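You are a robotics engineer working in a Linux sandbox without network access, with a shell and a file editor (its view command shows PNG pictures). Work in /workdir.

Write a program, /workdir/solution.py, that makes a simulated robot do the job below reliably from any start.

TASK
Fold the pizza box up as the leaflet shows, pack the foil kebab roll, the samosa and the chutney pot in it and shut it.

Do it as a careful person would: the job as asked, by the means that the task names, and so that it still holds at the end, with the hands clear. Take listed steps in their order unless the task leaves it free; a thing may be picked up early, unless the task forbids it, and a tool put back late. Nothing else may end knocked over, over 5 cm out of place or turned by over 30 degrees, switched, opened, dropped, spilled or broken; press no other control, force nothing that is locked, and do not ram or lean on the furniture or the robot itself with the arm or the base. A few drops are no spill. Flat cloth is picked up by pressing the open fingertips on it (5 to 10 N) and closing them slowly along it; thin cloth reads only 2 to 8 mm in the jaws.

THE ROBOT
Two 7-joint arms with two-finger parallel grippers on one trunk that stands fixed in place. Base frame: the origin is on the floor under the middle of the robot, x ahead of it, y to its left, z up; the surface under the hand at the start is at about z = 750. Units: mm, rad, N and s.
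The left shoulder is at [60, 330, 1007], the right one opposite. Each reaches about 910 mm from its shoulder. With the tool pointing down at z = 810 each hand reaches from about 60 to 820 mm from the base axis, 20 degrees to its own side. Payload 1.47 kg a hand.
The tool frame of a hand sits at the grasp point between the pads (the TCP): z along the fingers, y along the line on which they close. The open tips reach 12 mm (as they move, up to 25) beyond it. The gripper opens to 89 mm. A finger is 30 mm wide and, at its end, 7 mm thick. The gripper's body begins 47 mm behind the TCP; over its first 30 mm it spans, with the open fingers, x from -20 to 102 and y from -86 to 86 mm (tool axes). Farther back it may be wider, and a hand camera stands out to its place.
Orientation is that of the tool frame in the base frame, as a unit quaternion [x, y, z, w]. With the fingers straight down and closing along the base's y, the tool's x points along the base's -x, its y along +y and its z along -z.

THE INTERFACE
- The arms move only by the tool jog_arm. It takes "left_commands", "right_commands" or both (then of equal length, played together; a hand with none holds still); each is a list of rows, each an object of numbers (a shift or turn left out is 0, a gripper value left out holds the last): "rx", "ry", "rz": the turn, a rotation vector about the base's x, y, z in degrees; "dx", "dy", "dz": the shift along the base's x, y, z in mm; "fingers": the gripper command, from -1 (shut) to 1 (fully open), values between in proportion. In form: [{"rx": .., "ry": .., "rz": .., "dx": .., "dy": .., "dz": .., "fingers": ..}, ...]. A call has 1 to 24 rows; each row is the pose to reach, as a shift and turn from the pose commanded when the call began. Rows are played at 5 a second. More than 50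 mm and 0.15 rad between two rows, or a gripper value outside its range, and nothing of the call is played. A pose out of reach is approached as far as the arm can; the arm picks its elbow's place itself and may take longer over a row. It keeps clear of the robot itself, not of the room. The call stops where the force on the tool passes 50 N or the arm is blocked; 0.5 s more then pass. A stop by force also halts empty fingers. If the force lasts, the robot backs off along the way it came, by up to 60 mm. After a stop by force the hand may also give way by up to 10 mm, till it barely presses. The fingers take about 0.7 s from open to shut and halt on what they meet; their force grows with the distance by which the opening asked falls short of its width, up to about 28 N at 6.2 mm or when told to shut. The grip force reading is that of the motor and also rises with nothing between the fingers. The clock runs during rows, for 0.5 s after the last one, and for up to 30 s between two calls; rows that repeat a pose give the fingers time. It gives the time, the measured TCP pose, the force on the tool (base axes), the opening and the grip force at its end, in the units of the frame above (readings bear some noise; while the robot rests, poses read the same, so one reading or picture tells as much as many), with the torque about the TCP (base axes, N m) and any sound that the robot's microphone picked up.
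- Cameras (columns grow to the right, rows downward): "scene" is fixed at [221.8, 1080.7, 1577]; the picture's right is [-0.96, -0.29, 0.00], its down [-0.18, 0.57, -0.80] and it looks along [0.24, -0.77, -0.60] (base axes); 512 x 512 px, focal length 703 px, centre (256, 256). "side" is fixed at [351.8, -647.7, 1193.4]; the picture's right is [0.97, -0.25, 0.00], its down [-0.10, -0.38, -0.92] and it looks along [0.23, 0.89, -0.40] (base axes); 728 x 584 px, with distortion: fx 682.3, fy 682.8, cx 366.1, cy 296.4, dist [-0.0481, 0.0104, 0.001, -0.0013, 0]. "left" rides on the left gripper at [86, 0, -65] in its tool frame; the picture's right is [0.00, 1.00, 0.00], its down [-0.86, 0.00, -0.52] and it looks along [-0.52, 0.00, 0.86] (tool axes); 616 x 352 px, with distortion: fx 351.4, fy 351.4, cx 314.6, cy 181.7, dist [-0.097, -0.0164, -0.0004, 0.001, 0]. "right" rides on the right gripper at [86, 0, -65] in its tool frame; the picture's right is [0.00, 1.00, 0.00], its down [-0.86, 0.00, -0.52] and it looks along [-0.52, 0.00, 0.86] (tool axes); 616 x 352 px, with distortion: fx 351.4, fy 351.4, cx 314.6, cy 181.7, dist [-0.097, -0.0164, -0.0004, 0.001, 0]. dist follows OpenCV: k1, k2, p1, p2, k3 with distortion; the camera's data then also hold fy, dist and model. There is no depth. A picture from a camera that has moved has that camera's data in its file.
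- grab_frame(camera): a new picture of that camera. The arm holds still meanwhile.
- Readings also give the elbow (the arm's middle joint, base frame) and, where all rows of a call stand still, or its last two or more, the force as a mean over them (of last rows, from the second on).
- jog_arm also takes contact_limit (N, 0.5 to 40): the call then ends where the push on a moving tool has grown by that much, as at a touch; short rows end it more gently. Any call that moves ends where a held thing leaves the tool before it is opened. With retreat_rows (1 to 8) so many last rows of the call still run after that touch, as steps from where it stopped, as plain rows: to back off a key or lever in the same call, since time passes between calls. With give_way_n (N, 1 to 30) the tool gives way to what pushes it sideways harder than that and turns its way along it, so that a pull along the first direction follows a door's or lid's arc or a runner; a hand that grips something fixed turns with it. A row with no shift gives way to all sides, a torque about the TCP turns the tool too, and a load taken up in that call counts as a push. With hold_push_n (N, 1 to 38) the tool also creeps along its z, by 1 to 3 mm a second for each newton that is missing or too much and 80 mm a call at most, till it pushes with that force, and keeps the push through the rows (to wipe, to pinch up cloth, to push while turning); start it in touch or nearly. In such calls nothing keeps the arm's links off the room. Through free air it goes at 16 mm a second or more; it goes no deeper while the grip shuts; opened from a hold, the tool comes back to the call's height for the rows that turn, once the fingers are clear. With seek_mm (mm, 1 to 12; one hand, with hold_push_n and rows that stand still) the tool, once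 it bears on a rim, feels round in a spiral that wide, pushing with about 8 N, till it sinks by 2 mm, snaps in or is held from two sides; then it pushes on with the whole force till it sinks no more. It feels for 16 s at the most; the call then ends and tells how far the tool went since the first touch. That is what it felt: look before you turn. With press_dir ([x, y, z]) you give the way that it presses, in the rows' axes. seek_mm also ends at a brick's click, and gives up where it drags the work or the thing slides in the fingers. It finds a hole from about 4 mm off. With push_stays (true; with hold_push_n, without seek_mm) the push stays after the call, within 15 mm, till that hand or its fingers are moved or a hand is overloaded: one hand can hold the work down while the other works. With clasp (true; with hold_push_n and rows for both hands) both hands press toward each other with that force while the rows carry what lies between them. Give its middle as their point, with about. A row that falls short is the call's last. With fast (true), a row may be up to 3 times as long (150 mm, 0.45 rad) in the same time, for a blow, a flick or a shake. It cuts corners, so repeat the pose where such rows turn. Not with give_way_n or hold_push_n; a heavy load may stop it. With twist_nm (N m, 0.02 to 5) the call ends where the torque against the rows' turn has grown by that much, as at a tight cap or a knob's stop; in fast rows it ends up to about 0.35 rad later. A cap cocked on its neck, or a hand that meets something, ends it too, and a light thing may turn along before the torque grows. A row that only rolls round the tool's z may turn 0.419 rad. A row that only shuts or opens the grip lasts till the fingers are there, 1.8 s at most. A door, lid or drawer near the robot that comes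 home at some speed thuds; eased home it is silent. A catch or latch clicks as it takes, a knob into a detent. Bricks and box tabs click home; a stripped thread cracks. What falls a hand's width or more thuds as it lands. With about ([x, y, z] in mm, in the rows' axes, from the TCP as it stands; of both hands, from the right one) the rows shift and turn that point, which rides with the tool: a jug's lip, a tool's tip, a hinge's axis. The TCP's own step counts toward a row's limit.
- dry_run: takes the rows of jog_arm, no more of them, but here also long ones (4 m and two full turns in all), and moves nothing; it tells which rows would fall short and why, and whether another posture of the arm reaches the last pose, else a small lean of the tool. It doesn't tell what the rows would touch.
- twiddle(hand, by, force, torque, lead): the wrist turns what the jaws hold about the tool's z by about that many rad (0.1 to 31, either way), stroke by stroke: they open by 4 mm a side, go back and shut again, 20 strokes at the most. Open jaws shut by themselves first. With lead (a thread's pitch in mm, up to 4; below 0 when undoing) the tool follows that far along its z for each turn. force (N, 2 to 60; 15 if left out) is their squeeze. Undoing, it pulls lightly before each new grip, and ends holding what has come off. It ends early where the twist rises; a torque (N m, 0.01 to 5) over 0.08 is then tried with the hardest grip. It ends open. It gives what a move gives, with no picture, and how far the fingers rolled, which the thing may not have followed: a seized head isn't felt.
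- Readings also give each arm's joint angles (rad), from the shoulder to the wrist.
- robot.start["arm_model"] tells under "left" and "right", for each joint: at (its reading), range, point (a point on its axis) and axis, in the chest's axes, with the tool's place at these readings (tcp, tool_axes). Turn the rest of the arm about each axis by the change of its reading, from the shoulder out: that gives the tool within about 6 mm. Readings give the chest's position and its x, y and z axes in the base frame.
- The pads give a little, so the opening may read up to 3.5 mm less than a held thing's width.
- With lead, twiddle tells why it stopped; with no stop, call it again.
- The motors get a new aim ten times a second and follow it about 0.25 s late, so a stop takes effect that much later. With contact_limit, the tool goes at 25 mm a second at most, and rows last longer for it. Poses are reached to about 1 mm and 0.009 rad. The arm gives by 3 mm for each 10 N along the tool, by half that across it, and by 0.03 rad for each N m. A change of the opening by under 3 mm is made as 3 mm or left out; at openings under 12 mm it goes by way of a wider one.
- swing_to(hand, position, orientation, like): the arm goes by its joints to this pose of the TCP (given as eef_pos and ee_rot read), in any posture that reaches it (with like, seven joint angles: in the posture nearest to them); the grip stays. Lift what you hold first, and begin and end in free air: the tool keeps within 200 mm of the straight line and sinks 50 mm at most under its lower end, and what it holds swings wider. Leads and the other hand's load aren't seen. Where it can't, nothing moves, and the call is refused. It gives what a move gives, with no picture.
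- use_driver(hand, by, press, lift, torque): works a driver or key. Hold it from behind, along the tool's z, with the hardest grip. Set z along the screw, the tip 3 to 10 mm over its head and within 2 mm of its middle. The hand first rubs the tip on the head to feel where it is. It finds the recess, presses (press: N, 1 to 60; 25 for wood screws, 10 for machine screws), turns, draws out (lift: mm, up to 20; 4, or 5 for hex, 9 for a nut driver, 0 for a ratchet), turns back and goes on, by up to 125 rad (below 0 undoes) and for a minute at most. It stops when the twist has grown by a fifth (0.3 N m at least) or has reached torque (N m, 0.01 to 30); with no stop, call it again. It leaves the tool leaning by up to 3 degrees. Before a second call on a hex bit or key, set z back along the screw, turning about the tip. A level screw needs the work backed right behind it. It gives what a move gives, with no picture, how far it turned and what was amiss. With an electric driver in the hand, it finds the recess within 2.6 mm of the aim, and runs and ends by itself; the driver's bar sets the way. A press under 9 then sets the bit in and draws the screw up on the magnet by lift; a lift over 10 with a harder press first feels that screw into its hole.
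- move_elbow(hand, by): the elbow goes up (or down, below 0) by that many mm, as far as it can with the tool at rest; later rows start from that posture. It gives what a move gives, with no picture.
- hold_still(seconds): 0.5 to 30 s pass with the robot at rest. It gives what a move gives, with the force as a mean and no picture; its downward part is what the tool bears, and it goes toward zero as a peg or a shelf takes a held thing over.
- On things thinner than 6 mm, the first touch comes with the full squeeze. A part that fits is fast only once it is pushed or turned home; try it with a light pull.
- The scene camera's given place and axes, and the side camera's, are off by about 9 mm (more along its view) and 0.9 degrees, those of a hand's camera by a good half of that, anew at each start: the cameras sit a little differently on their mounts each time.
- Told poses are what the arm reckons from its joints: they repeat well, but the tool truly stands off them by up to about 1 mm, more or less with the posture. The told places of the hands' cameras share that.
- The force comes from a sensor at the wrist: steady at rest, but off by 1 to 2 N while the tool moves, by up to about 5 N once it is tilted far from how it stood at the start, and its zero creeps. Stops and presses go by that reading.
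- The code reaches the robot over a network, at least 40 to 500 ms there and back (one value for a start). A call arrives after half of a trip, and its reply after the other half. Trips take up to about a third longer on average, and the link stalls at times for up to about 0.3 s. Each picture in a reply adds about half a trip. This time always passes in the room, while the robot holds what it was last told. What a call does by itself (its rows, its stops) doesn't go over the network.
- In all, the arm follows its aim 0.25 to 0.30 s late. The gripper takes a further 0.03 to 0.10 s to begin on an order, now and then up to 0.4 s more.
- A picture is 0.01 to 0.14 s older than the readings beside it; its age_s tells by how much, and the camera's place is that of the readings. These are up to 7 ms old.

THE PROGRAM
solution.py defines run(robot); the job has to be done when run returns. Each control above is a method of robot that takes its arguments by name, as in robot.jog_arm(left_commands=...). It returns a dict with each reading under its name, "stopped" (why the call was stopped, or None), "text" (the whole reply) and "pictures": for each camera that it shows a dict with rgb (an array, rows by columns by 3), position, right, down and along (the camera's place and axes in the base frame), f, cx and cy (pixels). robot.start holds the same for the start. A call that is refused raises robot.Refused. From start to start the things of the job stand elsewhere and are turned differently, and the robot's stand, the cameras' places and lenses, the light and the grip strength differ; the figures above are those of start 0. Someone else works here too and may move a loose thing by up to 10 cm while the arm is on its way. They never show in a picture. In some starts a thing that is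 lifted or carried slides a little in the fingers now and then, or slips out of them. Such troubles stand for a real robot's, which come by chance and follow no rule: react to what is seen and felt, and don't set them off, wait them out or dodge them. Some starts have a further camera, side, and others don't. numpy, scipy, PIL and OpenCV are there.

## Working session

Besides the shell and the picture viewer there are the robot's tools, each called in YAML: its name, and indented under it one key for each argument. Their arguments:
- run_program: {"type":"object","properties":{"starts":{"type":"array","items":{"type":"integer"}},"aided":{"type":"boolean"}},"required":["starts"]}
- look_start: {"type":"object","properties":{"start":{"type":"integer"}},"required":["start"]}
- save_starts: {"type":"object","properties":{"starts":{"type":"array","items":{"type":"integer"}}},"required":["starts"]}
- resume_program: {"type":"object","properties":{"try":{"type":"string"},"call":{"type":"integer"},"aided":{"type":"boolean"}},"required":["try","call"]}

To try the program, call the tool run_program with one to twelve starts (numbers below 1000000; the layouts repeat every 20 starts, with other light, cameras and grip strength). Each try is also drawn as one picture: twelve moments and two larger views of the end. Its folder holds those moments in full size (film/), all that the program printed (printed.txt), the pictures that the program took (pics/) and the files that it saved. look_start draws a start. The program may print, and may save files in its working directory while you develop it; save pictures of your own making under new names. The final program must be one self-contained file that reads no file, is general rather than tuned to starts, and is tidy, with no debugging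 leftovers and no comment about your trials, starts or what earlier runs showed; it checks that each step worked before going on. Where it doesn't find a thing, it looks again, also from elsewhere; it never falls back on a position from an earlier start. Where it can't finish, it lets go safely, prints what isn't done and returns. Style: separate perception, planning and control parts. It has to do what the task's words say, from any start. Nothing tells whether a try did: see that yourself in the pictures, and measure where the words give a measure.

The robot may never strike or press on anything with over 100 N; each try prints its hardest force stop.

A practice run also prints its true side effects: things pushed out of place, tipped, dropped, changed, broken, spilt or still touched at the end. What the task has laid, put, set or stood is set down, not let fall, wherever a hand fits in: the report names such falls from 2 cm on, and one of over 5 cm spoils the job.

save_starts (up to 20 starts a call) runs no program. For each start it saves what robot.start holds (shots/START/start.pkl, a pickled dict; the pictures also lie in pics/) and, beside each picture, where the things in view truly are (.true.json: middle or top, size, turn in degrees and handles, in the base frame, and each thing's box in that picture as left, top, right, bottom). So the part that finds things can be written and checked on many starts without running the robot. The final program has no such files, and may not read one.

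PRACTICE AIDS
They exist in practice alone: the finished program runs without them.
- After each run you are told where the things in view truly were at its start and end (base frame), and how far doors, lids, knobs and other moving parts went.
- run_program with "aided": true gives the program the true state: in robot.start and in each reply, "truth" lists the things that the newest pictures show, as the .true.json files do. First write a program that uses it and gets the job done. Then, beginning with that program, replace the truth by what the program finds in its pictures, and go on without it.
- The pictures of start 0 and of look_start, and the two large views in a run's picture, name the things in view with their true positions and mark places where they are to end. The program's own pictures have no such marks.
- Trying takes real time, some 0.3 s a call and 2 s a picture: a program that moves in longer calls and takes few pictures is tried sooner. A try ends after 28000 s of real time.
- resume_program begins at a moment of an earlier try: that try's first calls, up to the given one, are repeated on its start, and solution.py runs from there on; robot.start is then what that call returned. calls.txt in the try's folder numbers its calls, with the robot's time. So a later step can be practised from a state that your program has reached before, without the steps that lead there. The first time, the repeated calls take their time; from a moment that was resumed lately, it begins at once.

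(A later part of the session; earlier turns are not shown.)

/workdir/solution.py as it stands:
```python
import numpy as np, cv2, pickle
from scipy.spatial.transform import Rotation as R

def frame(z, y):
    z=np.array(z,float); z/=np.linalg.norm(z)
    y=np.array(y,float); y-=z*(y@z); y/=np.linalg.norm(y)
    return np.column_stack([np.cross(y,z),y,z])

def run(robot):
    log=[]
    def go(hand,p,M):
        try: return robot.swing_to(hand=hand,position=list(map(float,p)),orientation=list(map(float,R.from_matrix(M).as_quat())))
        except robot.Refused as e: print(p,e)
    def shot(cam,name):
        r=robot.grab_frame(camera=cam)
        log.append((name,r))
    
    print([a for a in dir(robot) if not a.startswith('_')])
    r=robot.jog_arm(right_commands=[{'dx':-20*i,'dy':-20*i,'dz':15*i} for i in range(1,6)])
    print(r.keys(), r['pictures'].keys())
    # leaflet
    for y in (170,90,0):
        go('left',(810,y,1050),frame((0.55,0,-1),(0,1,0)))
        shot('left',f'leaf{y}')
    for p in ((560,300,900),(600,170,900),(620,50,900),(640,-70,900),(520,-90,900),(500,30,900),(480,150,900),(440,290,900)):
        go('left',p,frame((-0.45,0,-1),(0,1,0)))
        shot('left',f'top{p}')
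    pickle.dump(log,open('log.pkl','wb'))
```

View /workdir/v/a.png

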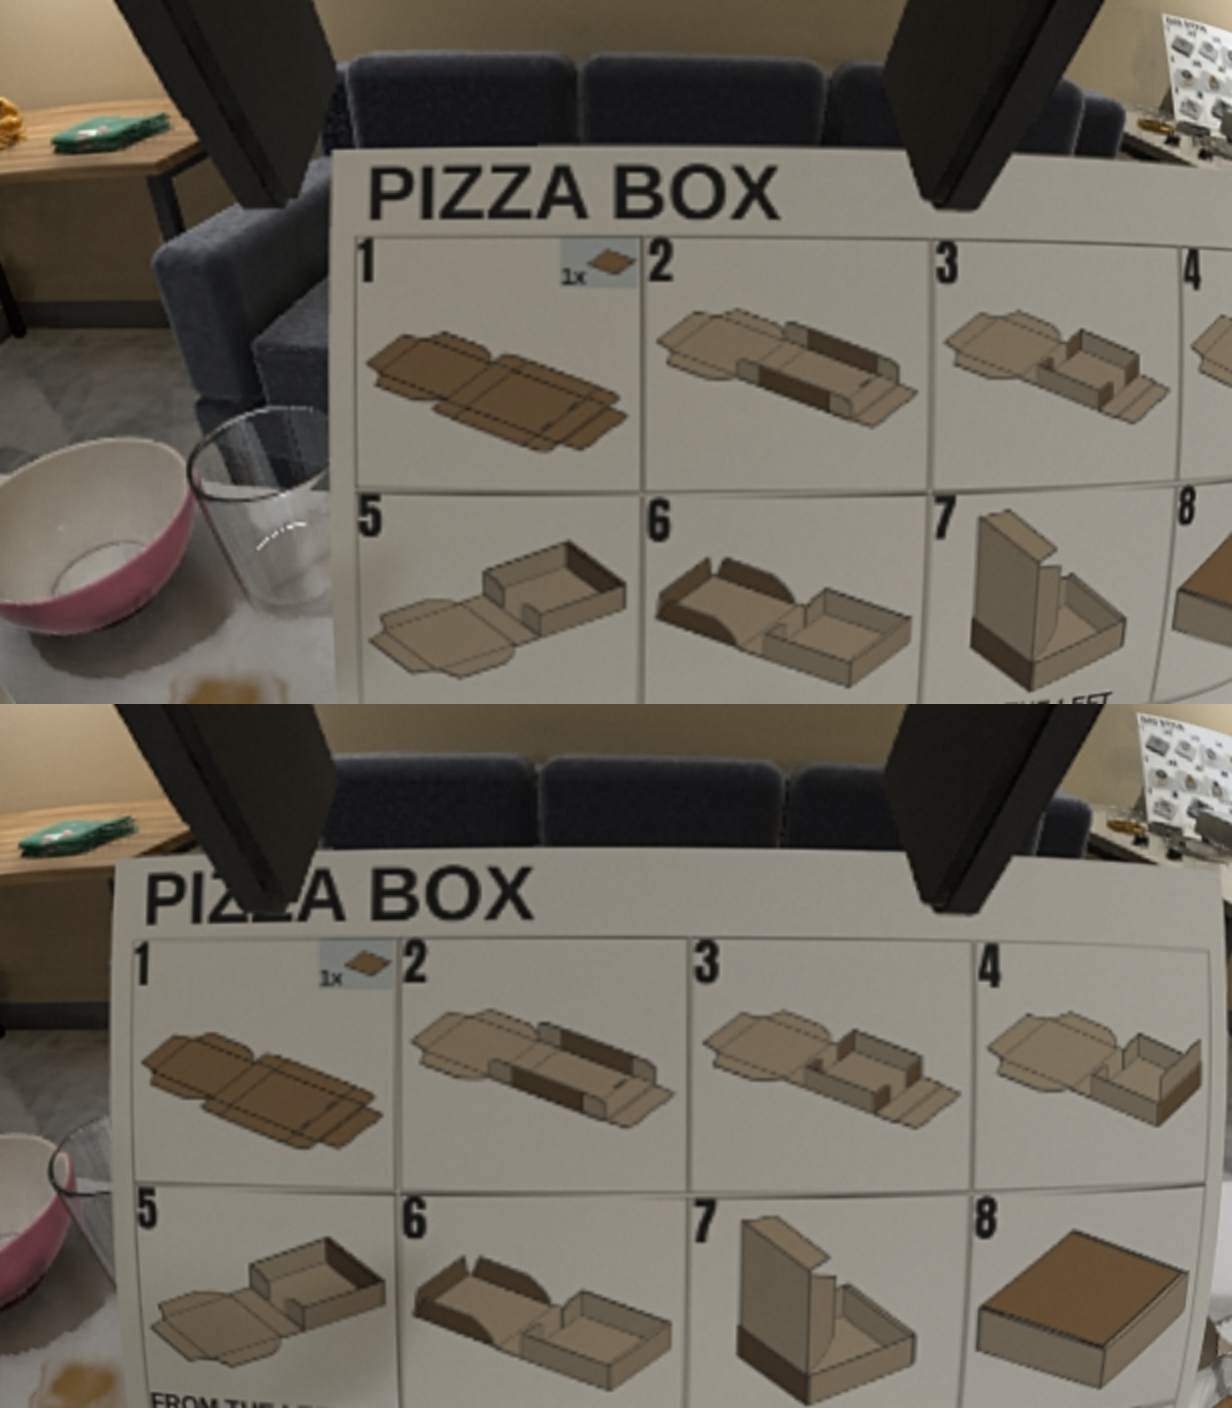

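View /workdir/v/b.png

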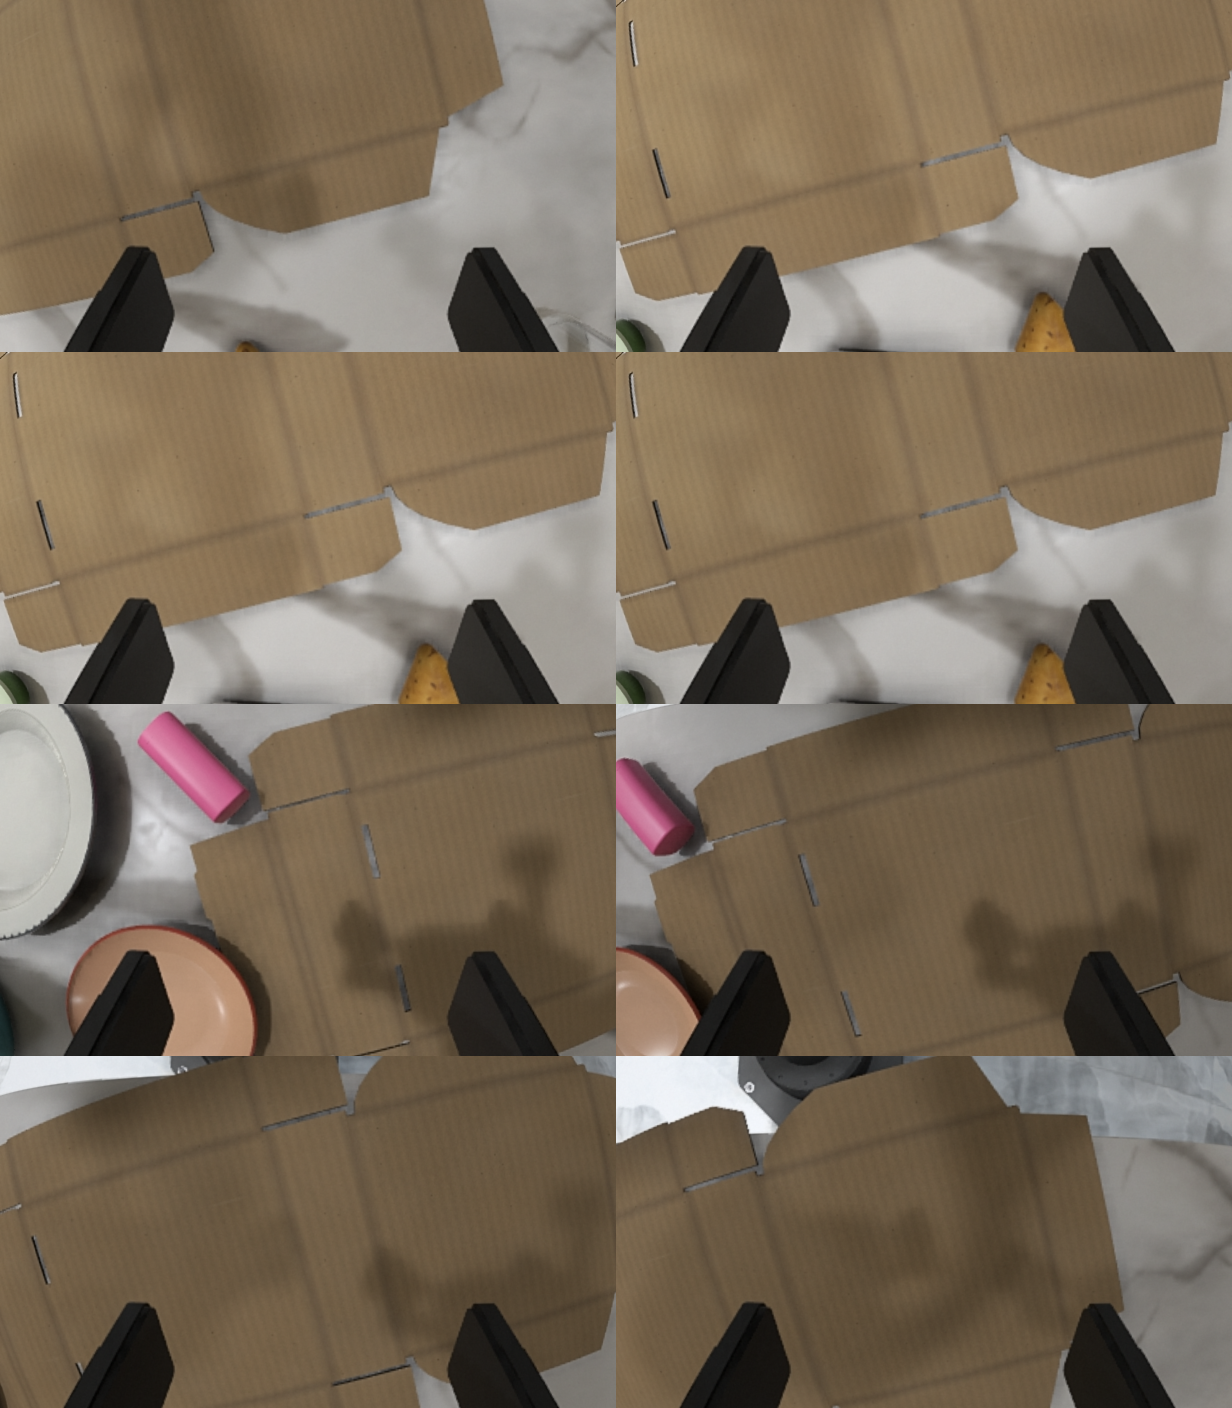

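```bash
cd /workdir; cat > util.py <<'EOF'
import numpy as np, cv2, pickle, json, glob
def project(cam,P):
    d=np.asarray(P,float)-np.asarray(cam['position'])
    z=d@np.asarray(cam['along']); z=np.where(z>1,z,np.nan)
    x=d@np.asarray(cam['right'])/z; y=d@np.asarray(cam['down'])/z
    k=cam.get('dist')
    if k is not None:
        r2=x*x+y*y; g=1+k[0]*r2+k[1]*r2**2+k[4]*r2**3
        g=np.where(r2<1.6,g,np.nan)
        x,y=x*g+2*k[2]*x*y+k[3]*(r2+2*x*x), y*g+k[2]*(r2+2*y*y)+2*k[3]*x*y
    return np.stack([cam['cx']+cam['f']*x,cam['cy']+cam.get('fy',cam['f'])*y],-1)
def rect(cam,c,yaw,xr,yr,s,z=753):
    xs=np.arange(xr[0],xr[1],1/s); ys=np.arange(yr[0],yr[1],1/s)
    Y,X=np.meshgrid(ys,xs)
    ca,sa=np.cos(yaw),np.sin(yaw)
    P=np.stack([c[0]+ca*X-sa*Y,c[1]+sa*X+ca*Y,0*X+z],-1)
    uv=np.nan_to_num(project(cam,P),nan=-10).astype(np.float32)
    return cv2.remap(cam['rgb'],uv[...,0],uv[...,1],cv2.INTER_CUBIC)
def loadpic(path):
    c=json.load(open(path.replace('.png','.json'))); c['rgb']=cv2.imread(path)[...,::-1].copy(); return c
EOF
python3 - <<'EOF'
import sys; sys.path.insert(0,'/workdir')
from util import *
log=pickle.load(open('/workdir/runs/003_start0/log.pkl','rb'))
T={}
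for n,r in log:
    for t in r['truth'] if isinstance(r['truth'],list) else r['truth']['things']: T[t['name']]=t
for s in range(1):
  for c in ['scene','right','left','side']:
    for t in json.load(open(f'/workdir/shots/{s}/pics/000_{c}.true.json'))['things']: T[t['name']]=t
yaw=np.radians(15);Rm=np.array([[np.cos(yaw),np.sin(yaw)],[-np.sin(yaw),np.cos(yaw)]])
for n,t in T.items():
    if 'pivot' in t:
        f=lambda p:np.round(Rm@(np.array(p[:2])-[503,51]),1)
        print(n,'c',f(t['centre']),'piv',f(t['pivot']),t['pivot'][2],'axis',np.round(Rm@t['axis'][:2],2),[f(h) for h in t.get('handles',[])], t['shut_open'])
    elif 'leaf' in n: print(t)
def grid(im,xr,yr,s):
    im=im.copy()
    for x in range(-200,201,10):
        r=int((x-xr[0])*s); cv2.line(im,(0,r),(12 if x%50 else 25,r),(255,255,0),1)
        if x%20==0: cv2.putText(im,str(x),(26,r+4),0,.4,(255,255,0))
    for y in range(-300,500,10):
        r=int((y-yr[0])*s); cv2.line(im,(r,0),(r,12 if y%50 else 25),(255,255,0),1)
        if y%20==0: cv2.putText(im,str(y),(r-12,38),0,.4,(255,255,0))
    return im
xr=(-160,160);yr=(-230,60)
cv2.imwrite('/workdir/v/a.png',grid(rect(log[7][1]['pictures']['left'],(503,51),yaw,xr,yr,4),xr,yr,4)[...,::-1])
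xr=(-10,160);yr=(60,400)
a=grid(rect(log[3][1]['pictures']['left'],(503,51),yaw,xr,yr,4),xr,yr,4)
xr=(-160,10)
b=grid(rect(log[10][1]['pictures']['left'],(503,51),yaw,xr,yr,4),xr,yr,4)
cv2.imwrite('/workdir/v/b.png',np.vstack([b,a])[...,::-1])
EOF
```

```text
{'name': 'box leaflet', 'centre': [889.0, 65.0, 878.0], 'size': [400.0, 188.0, 257.0], 'yaw': -90.0, 'tilt': 0, 'foot_top_z': [750.0, 1007.0]}
pizza box right side c [117.9  -0.5] piv [91.9 -0.8] 751.0 axis [ 0. -1.] [] [90.0, 0.0]
pizza box right back ear c [117.8 122.7] piv [119.   92.4] 751.0 axis [1. 0.] [array([113.3, 144.6])] [90.0, 0.0]
pizza box left front ear c [-117.8 -122.7] piv [-118.3  -93.6] 751.0 axis [-1. -0.] [array([-107.2, -145.2])] [90.0, 0.0]
pizza box right front ear c [ 118.2 -122.8] piv [118.7 -93.9] 751.0 axis [-1. -0.] [array([ 114.2, -145.5])] [90.0, 0.0]
pizza box right lid wing c [107.9 244.4] piv [ 87.2 240.6] 751.0 axis [ 0. -1.] [array([123.7, 256.7])] [90.0, 0.0]
pizza box lid c [  0.4 241.1] piv [ -0.4 149.2] 751.0 axis [1. 0.] [] [90.0, 0.0]
pizza box back wall c [-1.000e-01  1.232e+02] piv [-0.1 96.3] 751.0 axis [1. 0.] [] [90.0, 0.0]
pizza box lid flap c [-3.000e-01  3.542e+02] piv [  0.  332.3] 751.0 axis [1. 0.] [array([-3.000e-01,  3.697e+02])] [90.0, 0.0]
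pizza box left lid wing c [-107.5  244.1] piv [-86.7 240.6] 751.0 axis [-0.  1.] [array([-123.8,  256.8])] [90.0, 0.0]
pizza box left back ear c [-118.5  121.8] piv [-119.   93.] 751.0 axis [1. 0.] [array([-107.2,  144.7])] [90.0, 0.0]
pizza box front wall c [ 1.000e-01 -1.232e+02] piv [ -0.2 -97.3] 751.0 axis [-1. -0.] [] [90.0, 0.0]
pizza box left side c [-118.1   -0.4] piv [-91.2  -0.4] 751.0 axis [-0.  1.] [] [90.0, 0.0]
pizza box wall top c [   0.3 -153.3] piv [ 1.000e-01 -1.502e+02] 751.0 axis [-1. -0.] [] [90.0, 0.0]
pizza box inner wall c [   0.6 -183.4] piv [   0.5 -156.5] 751.0 axis [-1. -0.] [array([   0. , -200.8])] [90.0, 0.0]
```

View /workdir/v/a.png

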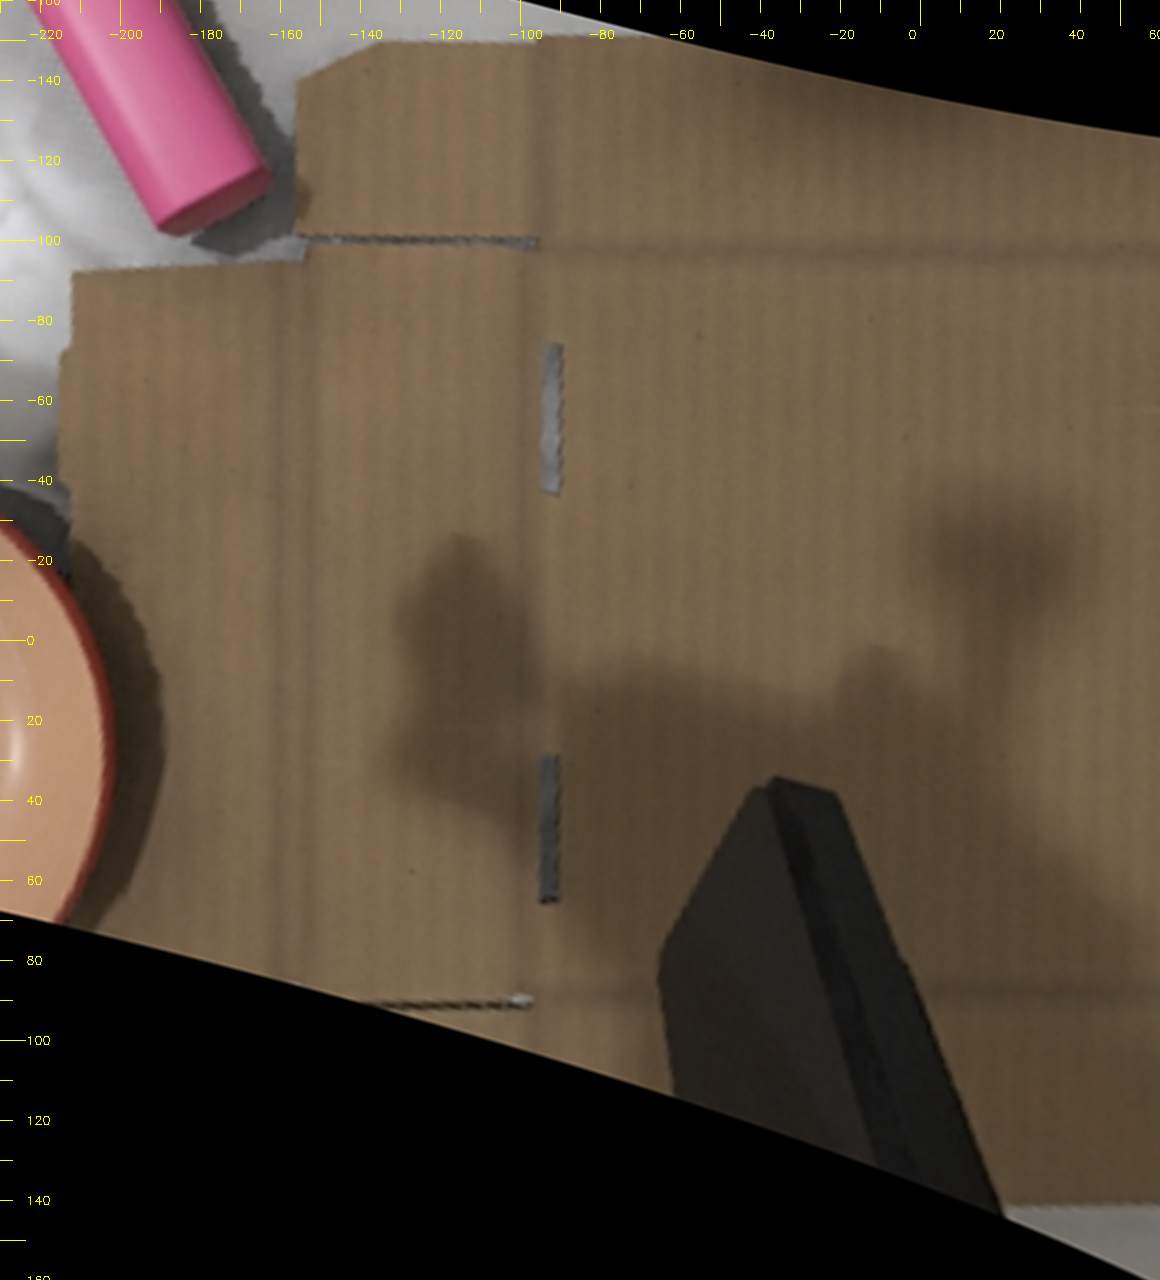

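View /workdir/v/b.png

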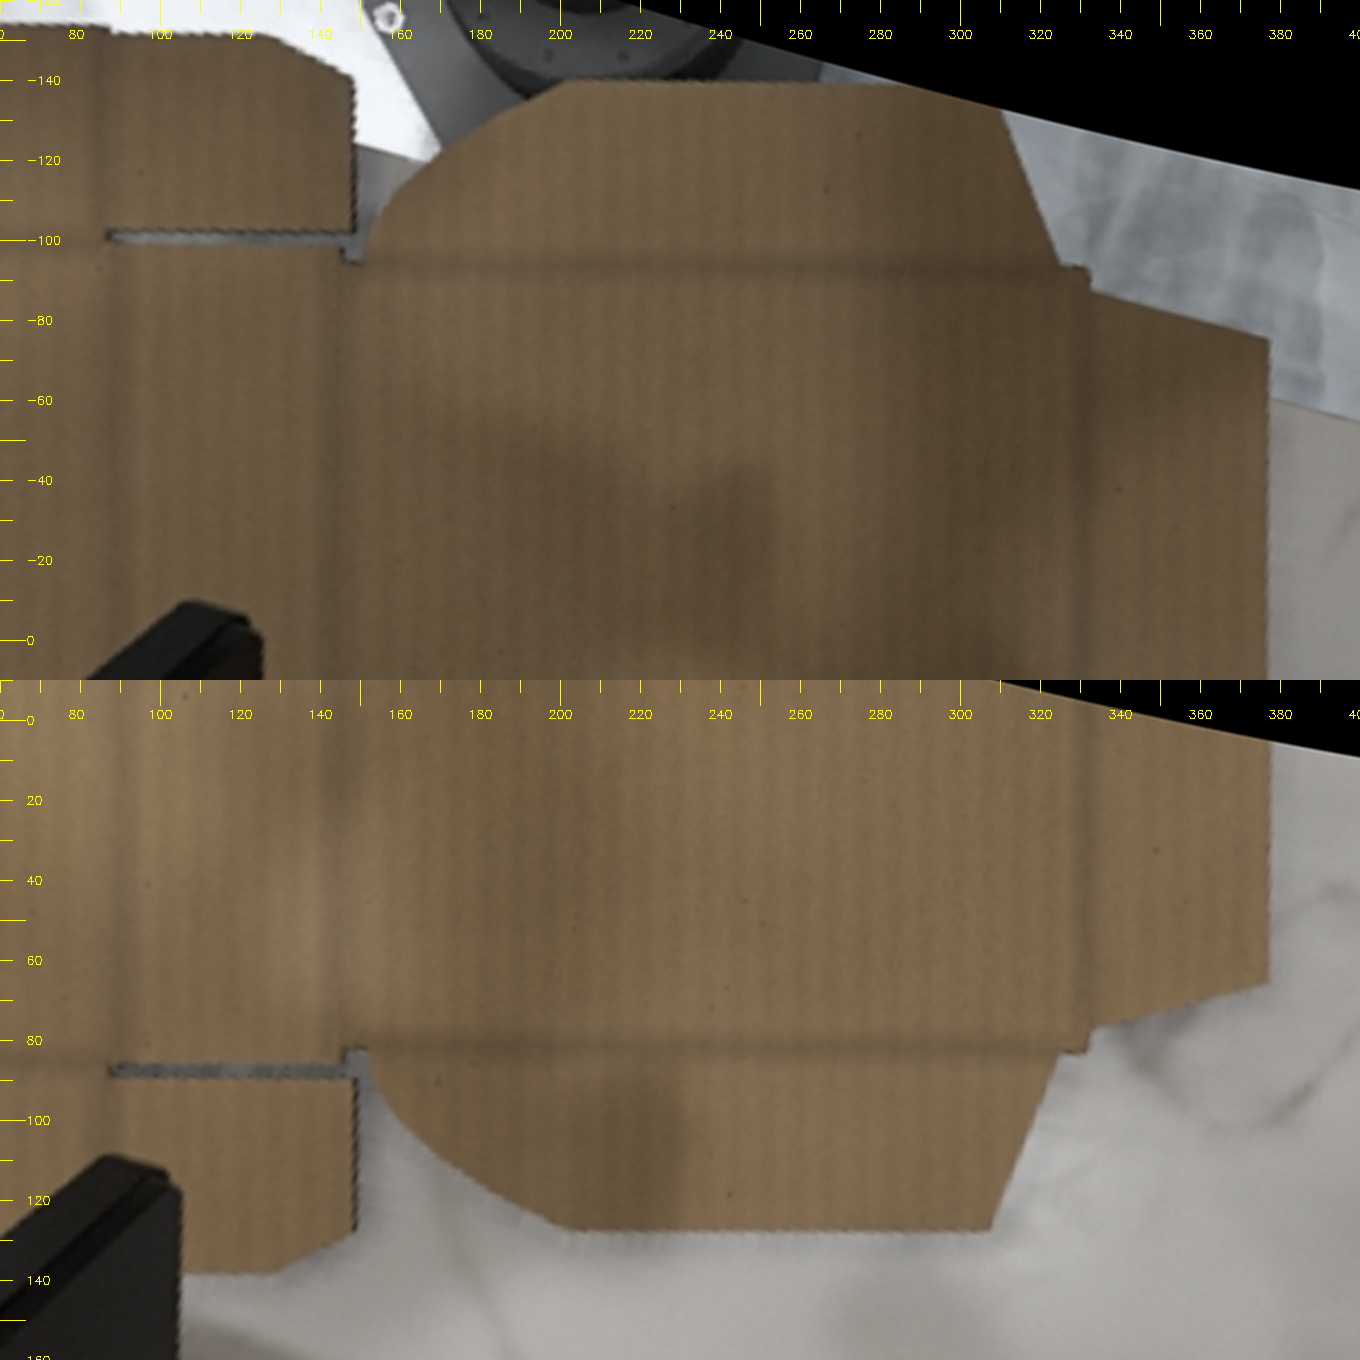

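```bash
cd /workdir
cat > dev_base.py <<'EOF'
import numpy as np, cv2, pickle, time
from scipy.spatial.transform import Rotation as R
np.set_printoptions(precision=1,suppress=True,linewidth=160)
def frame(z, y):
    z=np.array(z,float); z/=np.linalg.norm(z)
    y=np.array(y,float); y-=z*(y@z); y/=np.linalg.norm(y)
    return np.column_stack([np.cross(y,z),y,z])
def rot(axis,deg):
    a=np.array({'x':(1,0,0),'y':(0,1,0),'z':(0,0,1)}.get(axis,axis) if isinstance(axis,str) else axis,float)
    return R.from_rotvec(a/np.linalg.norm(a)*np.radians(deg)).as_matrix()
class Rig:
    def __init__(s,robot):
        s.robot=robot; s.last=robot.start; s.cmd={}; s.log=[]
        for h in ('left','right'): s.sync(h)
    def pose(s,h): return np.array(s.last[h+'_eef_pos'],float),R.from_quat(s.last[h+'_ee_rot']).as_matrix()
    def force(s,h): return np.array(s.last[h+'_ft_force'])
    def sync(s,h): s.cmd[h]=s.pose(h)
    def rows(s,h,way,step=40,astep=0.13):
        p0,M0=s.cmd[h]; p,M=p0,M0; out=[]
        for w in way:
            q=np.array(w[0],float); N=M if w[1] is None else w[1]; g=w[2] if len(w)>2 else None
            rv=R.from_matrix(N@M.T).as_rotvec()
            n=max(1,int(np.ceil(max(np.linalg.norm(q-p)/step,np.linalg.norm(rv)/astep))))
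            for i in range(1,n+1): out.append((p+(q-p)*i/n,R.from_rotvec(rv*i/n).as_matrix()@M,g))
            p,M=q,N
        return out
    def play(s,plans,**kw):
        n=max(len(v) for v in plans.values())
        plans={h:v+[v[-1]]*(n-len(v)) for h,v in plans.items()}
        for k in range(0,n,24):
            args={}
            for h,v in plans.items():
                p0,M0=s.cmd[h]; rows=[]
                for p,M,g in v[k:k+24]:
                    row=dict(zip(('dx','dy','dz','rx','ry','rz'),map(float,np.r_[p-p0,R.from_matrix(M@M0.T).as_rotvec(degrees=True)])))
                    if g is not None: row['fingers']=float(g)
                    rows.append(row)
                args[h+'_commands']=rows
            s.last=s.robot.jog_arm(**args,**kw)
            for h,v in plans.items():
                s.cmd[h]=v[k:k+24][-1][:2]
                if s.last['stopped'] or 'hold_push_n' in kw or np.linalg.norm(s.cmd[h][0]-s.pose(h)[0])>6:
                    if not s.last['stopped'] and 'hold_push_n' not in kw: print('SHORT',h,s.cmd[h][0],s.pose(h)[0],s.extra())
                    s.sync(h)
            if s.last['stopped']:
                if 'contact_limit' not in kw: print('STOP',s.last['stopped'])
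                break
        return s.last
    def extra(s): return [l for l in s.last['text'].split('\n') if not l.startswith(('left_','right_','chest','t:','left joints','right joints'))]
    def move(s,h,*way,step=40,**kw): return s.play({h:s.rows(h,way,step)},**kw)
    def swing(s,h,p,M,**kw):
        s.last=s.robot.swing_to(hand=h,position=list(map(float,p)),orientation=list(map(float,R.from_matrix(M).as_quat())),**kw); s.sync(h)
    def grip(s,h,g): return s.play({h:[(*s.cmd[h],g)]})
    def shot(s,cam,name=''):
        r=s.robot.grab_frame(camera=cam); s.log.append((name,r)); s.seen=r; return r['pictures'][cam]
    def truth(s,r=None):
        t=(r or s.last)['truth']; t=t['things'] if isinstance(t,dict) else t
        return {a['name']:a for a in t}
    def show(s,h,tag=''): print(tag,h,'t',s.last['t'],s.pose(h)[0],'F',s.force(h),'gap',s.last[h+'_finger_gap'],s.last['stopped'] or '',s.extra() or '')
    def save(s): pickle.dump(s.log,open('log.pkl','wb'))
EOF
cat > exp.py <<'EOF'
def run(robot):
    g=Rig(robot)
    D=frame((0,0,-1),(0,1,0))
    # left camera looks level toward -y at the right gripper
    Z=np.array([0,-0.86,-0.52]); ML=frame(Z,(-1,0,0))
    if (ML@[-0.52,0,0.86])[2]<-0.3: ML=frame(Z,(1,0,0))
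    print(ML@[-0.52,0,0.86])
    g.move('right',((437,-153,960),D))
    g.swing('left',np.array([437,60,1000])-ML@[86,0,-65],ML)
    for a in (0,90):
        g.move('right',((437,-153,960),rot('z',a)@D))
        for f in (1,0,-1):
            g.grip('right',f); g.show('right'); g.shot('left',f'{a}_{f}')
    g.shot('right','closed')
    g.swing('left',(385,257,1091),D)
    g.grip('left',-1)
    for f in (-1,-0.5,0,0.5,1):
        g.move('left',((620,350,800),D,f)); g.grip('left',f)
        g.move('left',((620,350,750),D),contact_limit=3); g.show('left',f)
        g.last=robot.hold_still(seconds=0.5); g.show('left',f)
    g.move('left',((620,350,900),D))
    g.save()
EOF
cat dev_base.py exp.py > solution.py
```

```text
(no output)
```

run_program:
  starts: [0]
  aided: true

```text
start 0: the program ran to its end; ended at 62 s after 40 calls; force stops 0; side effects: none; picture: runs/004_start0/film.png
truly, at the start (base frame, mm): pizza box middle [503.0, 51.0, 751.0], turned 15.0 degrees; foil kebab roll middle [725.0, 146.0, 764.0], turned -95.0 degrees; pizza box inside top [503.0, 52.0, 753.0], turned 15.0 degrees; samosa middle [682.0, 258.0, 764.0], turned 103.0 degrees; chutney pot middle [718.0, -86.0, 764.0], turned -30.0 degrees; toothpick holder middle [429.0, -161.0, 764.0], turned -46.0 degrees; holder cap middle [405.0, -184.0, 764.0], turned -49.0 degrees; pizza box left front ear middle [421.0, -98.0, 751.0], turned to -0.0 degrees (shut 90.0, open 0.0); pizza box inner wall middle [551.0, -126.0, 751.0], turned to -0.0 degrees (shut 90.0, open 0.0); pizza box wall top middle [543.0, -97.0, 751.0], turned to -0.0 degrees (shut 90.0, open 0.0); pizza box front wall middle [535.0, -68.0, 751.0], turned to -0.0 degrees (shut 90.0, open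 0.0); curry plate middle [446.0, -317.0, 764.0], turned -50.0 degrees; peach saucer middle [595.0, -195.0, 761.0], turned -90.0 degrees; jug lid middle [632.0, -402.0, 970.0], turned 28.0 degrees; pizza box left side middle [389.0, 20.0, 751.0], turned to 0.0 degrees (shut 90.0, open 0.0); pizza box left lid wing middle [336.0, 259.0, 751.0], turned to 0.0 degrees (shut 90.0, open 0.0)
truly, at the end (base frame, mm): pizza box middle [503.0, 51.0, 751.0], turned 15.0 degrees; foil kebab roll middle [725.0, 146.0, 764.0], turned -95.0 degrees; pizza box inside top [503.0, 52.0, 753.0], turned 15.0 degrees; samosa middle [682.0, 258.0, 764.0], turned 103.0 degrees; chutney pot middle [718.0, -86.0, 764.0], turned -30.0 degrees; pizza box right lid wing middle [544.0, 315.0, 751.0], turned to 0.0 degrees (shut 90.0, open 0.0); toothpick holder middle [429.0, -161.0, 764.0], turned -46.0 degrees; tumbler middle [680.0, 495.0, 796.0], turned -90.0 degrees; holder cap middle [405.0, -184.0, 764.0], turned -49.0 degrees; pizza box right back ear middle [585.0, 200.0, 751.0], turned to 0.0 degrees (shut 90.0, open 0.0); pizza box left front ear middle [421.0, -98.0, 751.0], turned to -0.0 degrees (shut 90.0, open 0.0); pizza box inner wall middle [551.0, -126.0, 751.0], turned to -0.0 degrees (shut 90.0, open 0.0); pizza box wall top middle [543.0, -97.0, 751.0], turned to -0.0 degrees (shut 90.0, open 0.0); pizza box lid middle [441.0, 284.0, 751.0], turned to 0.0 degrees (shut 90.0, open 0.0); pizza box front wall middle [535.0, -68.0, 751.0], turned to -0.0 degrees (shut 90.0, open 0.0); mug middle [815.0, 475.0, 797.0], turned 110.0 degrees
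truly, parts that move: pizza box left front ear turns from 90 (shut) to 0 (open) degrees: -0 at the start, -0 to -0 on the way, -0 at the end; pizza box inner wall turns from 90 (shut) to 0 (open) degrees: -0 at the start, -0 to -0 on the way, -0 at the end; pizza box wall top turns from 90 (shut) to 0 (open) degrees: -0 at the start, -0 to -0 on the way, -0 at the end; pizza box front wall turns from 90 (shut) to 0 (open) degrees: -0 at the start, -0 to -0 on the way, -0 at the end; pizza box left side turns from 90 (shut) to 0 (open) degrees: 0 at the start, 0 to 0 on the way, 0 at the end; pizza box left lid wing turns from 90 (shut) to 0 (open) degrees: 0 at the start, 0 to 0 on the way, 0 at the end; pizza box right front ear turns from 90 (shut) to 0 (open) degrees: -0 at the start, -0 to -0 on the way, -0 at the end; pizza box right lid wing turns from 90 (shut) to 0 (open) degrees: 0 at the start, 0 to 0 on the way, 0 at the end
959.9] F [ 0.   0.2 -0.2] gap 0.0  
 right t 18.2 [ 436.7 -153.   959.7] F [0.  0.  0.2] gap 88.8  
 right t 20.2 [ 436.7 -153.   959.7] F [-0.1  0.  -0.1] gap 44.4  
 right t 22.2 [ 436.7 -153.   959.7] F [ 0.2 -0.1  0.1] gap 0.0  
-1 left t 34.0 [620.  350.  774.1] F [-0.4  0.1  0.9] gap 0.0 stopped in row 2 (left hand): the force on the tool changed by as much as was asked; the commanded pose now lies on the row's line, as far along as the tool got ["stopped in row 2 (left hand): the force on the tool changed by as much as was asked; the commanded pose now lies on the row's line, as far along as the tool got"]
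-1 left t 35.4 [620.1 349.9 774.1] F [ 0.  -0.1  0.3] gap 0.0  
-0.5 left t 40.3 [619.9 349.8 775. ] F [-0.3  0.2  0.5] gap 21.9 stopped in row 2 (left hand): the force on the tool changed by as much as was asked; the commanded pose now lies on the row's line, as far along as the tool got ["stopped in row 2 (left hand): the force on the tool changed by as much as was asked; the commanded pose now lies on the row's line, as far along as the tool got"]
-0.5 left t 41.6 [620.  349.7 775.1] F [0.1 0.1 0.1] gap 21.9  
0 left t 46.1 [619.9 349.8 773.8] F [-0.5 -0.4  1.4] gap 44.7 stopped in row 2 (left hand): the force on the tool changed by as much as was asked; the commanded pose now lies on the row's line, as far along as the tool got ["stopped in row 2 (left hand): the force on the tool changed by as much as was asked; the commanded pose now lies on the row's line, as far along as the tool got"]
0 left t 47.4 [619.9 349.8 773.8] F [-0.2 -0.5  0.8] gap 44.7  
0.5 left t 52.5 [620.3 351.2 769.3] F [-0.1  0.   0.6] gap 66.9 stopped in row 2 (left hand): the force on the tool changed by as much as was asked; the commanded pose now lies on the row's line, as far along as the tool got ["stopped in row 2 (left hand): the force on the tool changed by as much as was asked; the commanded pose now lies on the row's line, as far along as the tool got"]
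0.5 left t 53.9 [620.3 351.  769.3] F [ 0.2 -0.1  0.3] gap 66.9  
1 left t 58.7 [619.7 349.2 762.1] F [-0.1 -0.3  0.5] gap 88.8 stopped in row 2 (left hand): the force on the tool changed by as much as was asked; the commanded pose now lies on the row's line, as far along as the tool got ["stopped in row 2 (left hand): the force on the tool changed by as much as was asked; the commanded pose now lies on the row's line, as far along as the tool got"]
1 left t 60.1 [619.7 349.3 762.2] F [ 0.1 -0.2  0.2] gap 88.8
```

```bash
cd /workdir; python3 - <<'EOF'
from util import *
from scipy.spatial.transform import Rotation as R
log=pickle.load(open('runs/004_start0/log.pkl','rb'))
ims=[]
for n,r in log[:6]:
    cam=r['pictures']['left']; p=np.array(r['right_eef_pos'])
    s=2.0
    xs=np.arange(-130,130,1/s); zs=np.arange(190,-40,-1/s)
    X,Z=np.meshgrid(xs,zs)
    P=p+np.stack([-X,0*X,Z],-1)
    uv=np.nan_to_num(project(cam,P),nan=-10).astype(np.float32)
    im=cv2.remap(cam['rgb'],uv[...,0],uv[...,1],cv2.INTER_CUBIC)
    im=(255*(im/255.)**0.6).astype(np.uint8)
    for x in range(-120,121,20):
        c=int((x+130)*s); cv2.line(im,(c,450),(c,460),(255,255,0)); cv2.putText(im,str(x),(c-12,445),0,.35,(255,255,0))
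    for z in range(-20,181,20):
        c=int((190-z)*s); cv2.line(im,(0,c),(10,c),(255,255,0)); cv2.putText(im,str(z),(12,c+4),0,.35,(255,255,0))
    ims.append(im)
cv2.imwrite('v/a.png',np.vstack([np.hstack(ims[:3]),np.hstack(ims[3:])])[...,::-1])
print(log[0][1]['pictures']['left']['position'])
EOF
```

```text
Traceback (most recent call last):
  File "<stdin>", line 6, in <module>
KeyError: 'right_eef_pos'
```

View /workdir/v/a.png

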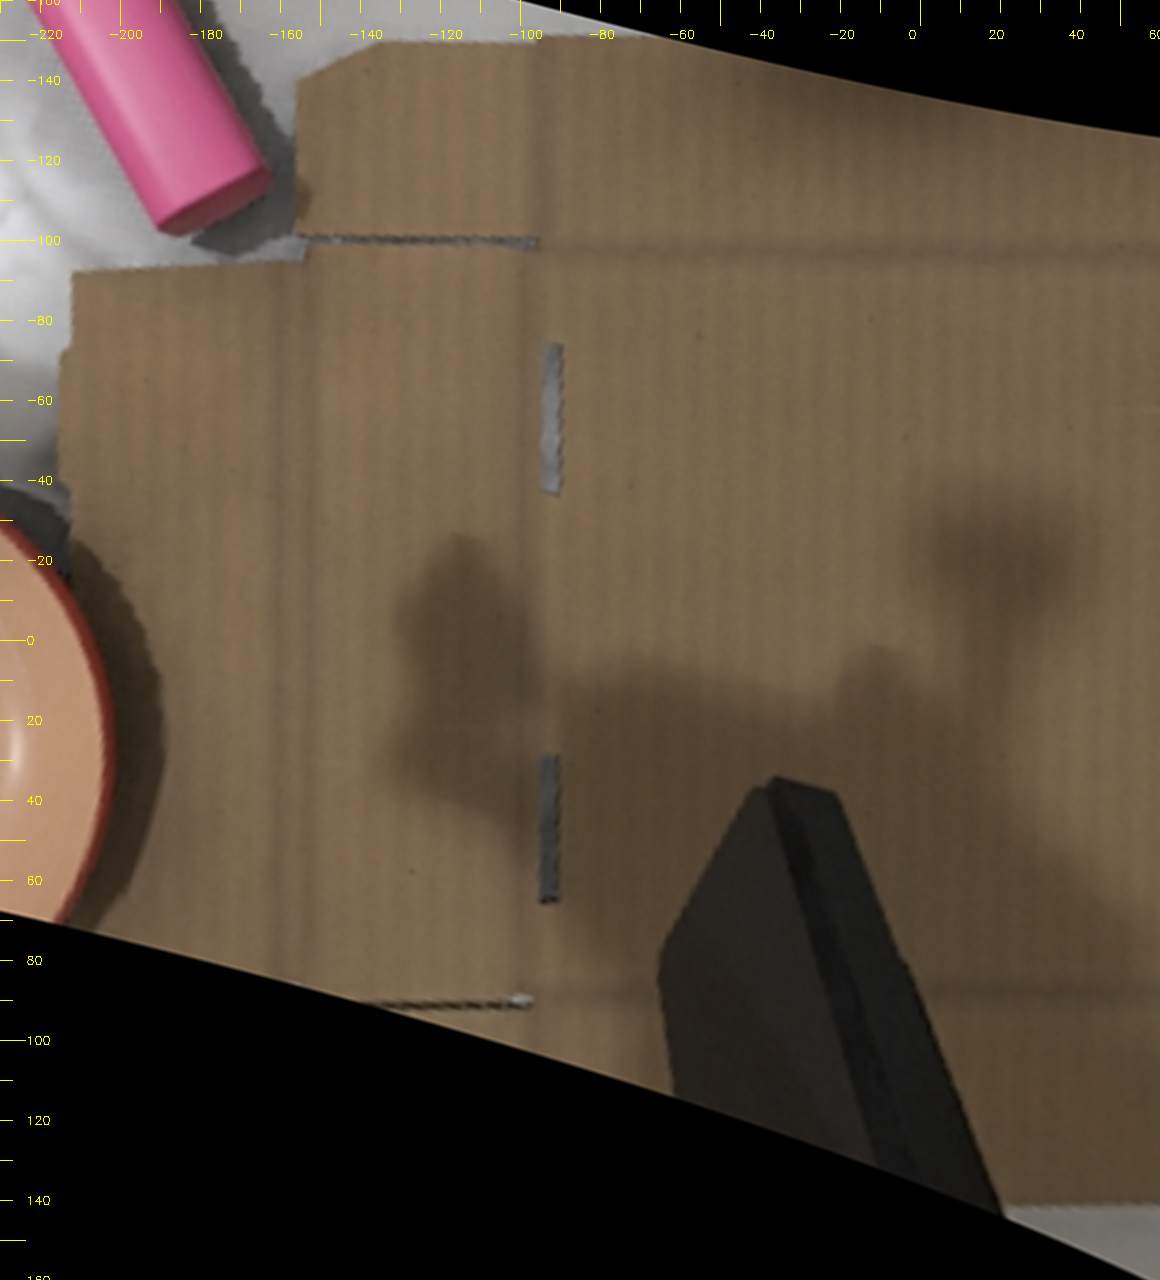

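```bash
cd /workdir; python3 - <<'EOF'
from util import *
log=pickle.load(open('runs/004_start0/log.pkl','rb'))
print(log[0][1].keys())
ims=[]
for n,r in log[:6]:
    cam=r['pictures']['left']; p=np.array([436.7,-153,959.7])
    s=2.0
    xs=np.arange(-130,130,1/s); zs=np.arange(190,-40,-1/s)
    X,Z=np.meshgrid(xs,zs)
    P=p+np.stack([-X,0*X,Z],-1)
    uv=np.nan_to_num(project(cam,P),nan=-10).astype(np.float32)
    im=cv2.remap(cam['rgb'],uv[...,0],uv[...,1],cv2.INTER_CUBIC)
    im=(255*(im/255.)**0.6).astype(np.uint8)
    for x in range(-120,121,20):
        c=int((x+130)*s); cv2.line(im,(c,450),(c,460),(255,255,0)); cv2.putText(im,str(x),(c-12,445),0,.35,(255,255,0))
    for z in range(-20,181,20):
        c=int((190-z)*s); cv2.line(im,(0,c),(10,c),(255,255,0)); cv2.putText(im,str(z),(12,c+4),0,.35,(255,255,0))
    ims.append(im)
cv2.imwrite('v/c.png',np.vstack([np.hstack(ims[:3]),np.hstack(ims[3:])])[...,::-1])
print(log[0][1]['pictures']['left']['position'])
EOF
```

```text
dict_keys(['stopped', 'text', 'taken', 'truth', 'pictures'])
[ 437.2   60.6 1000.9]
```

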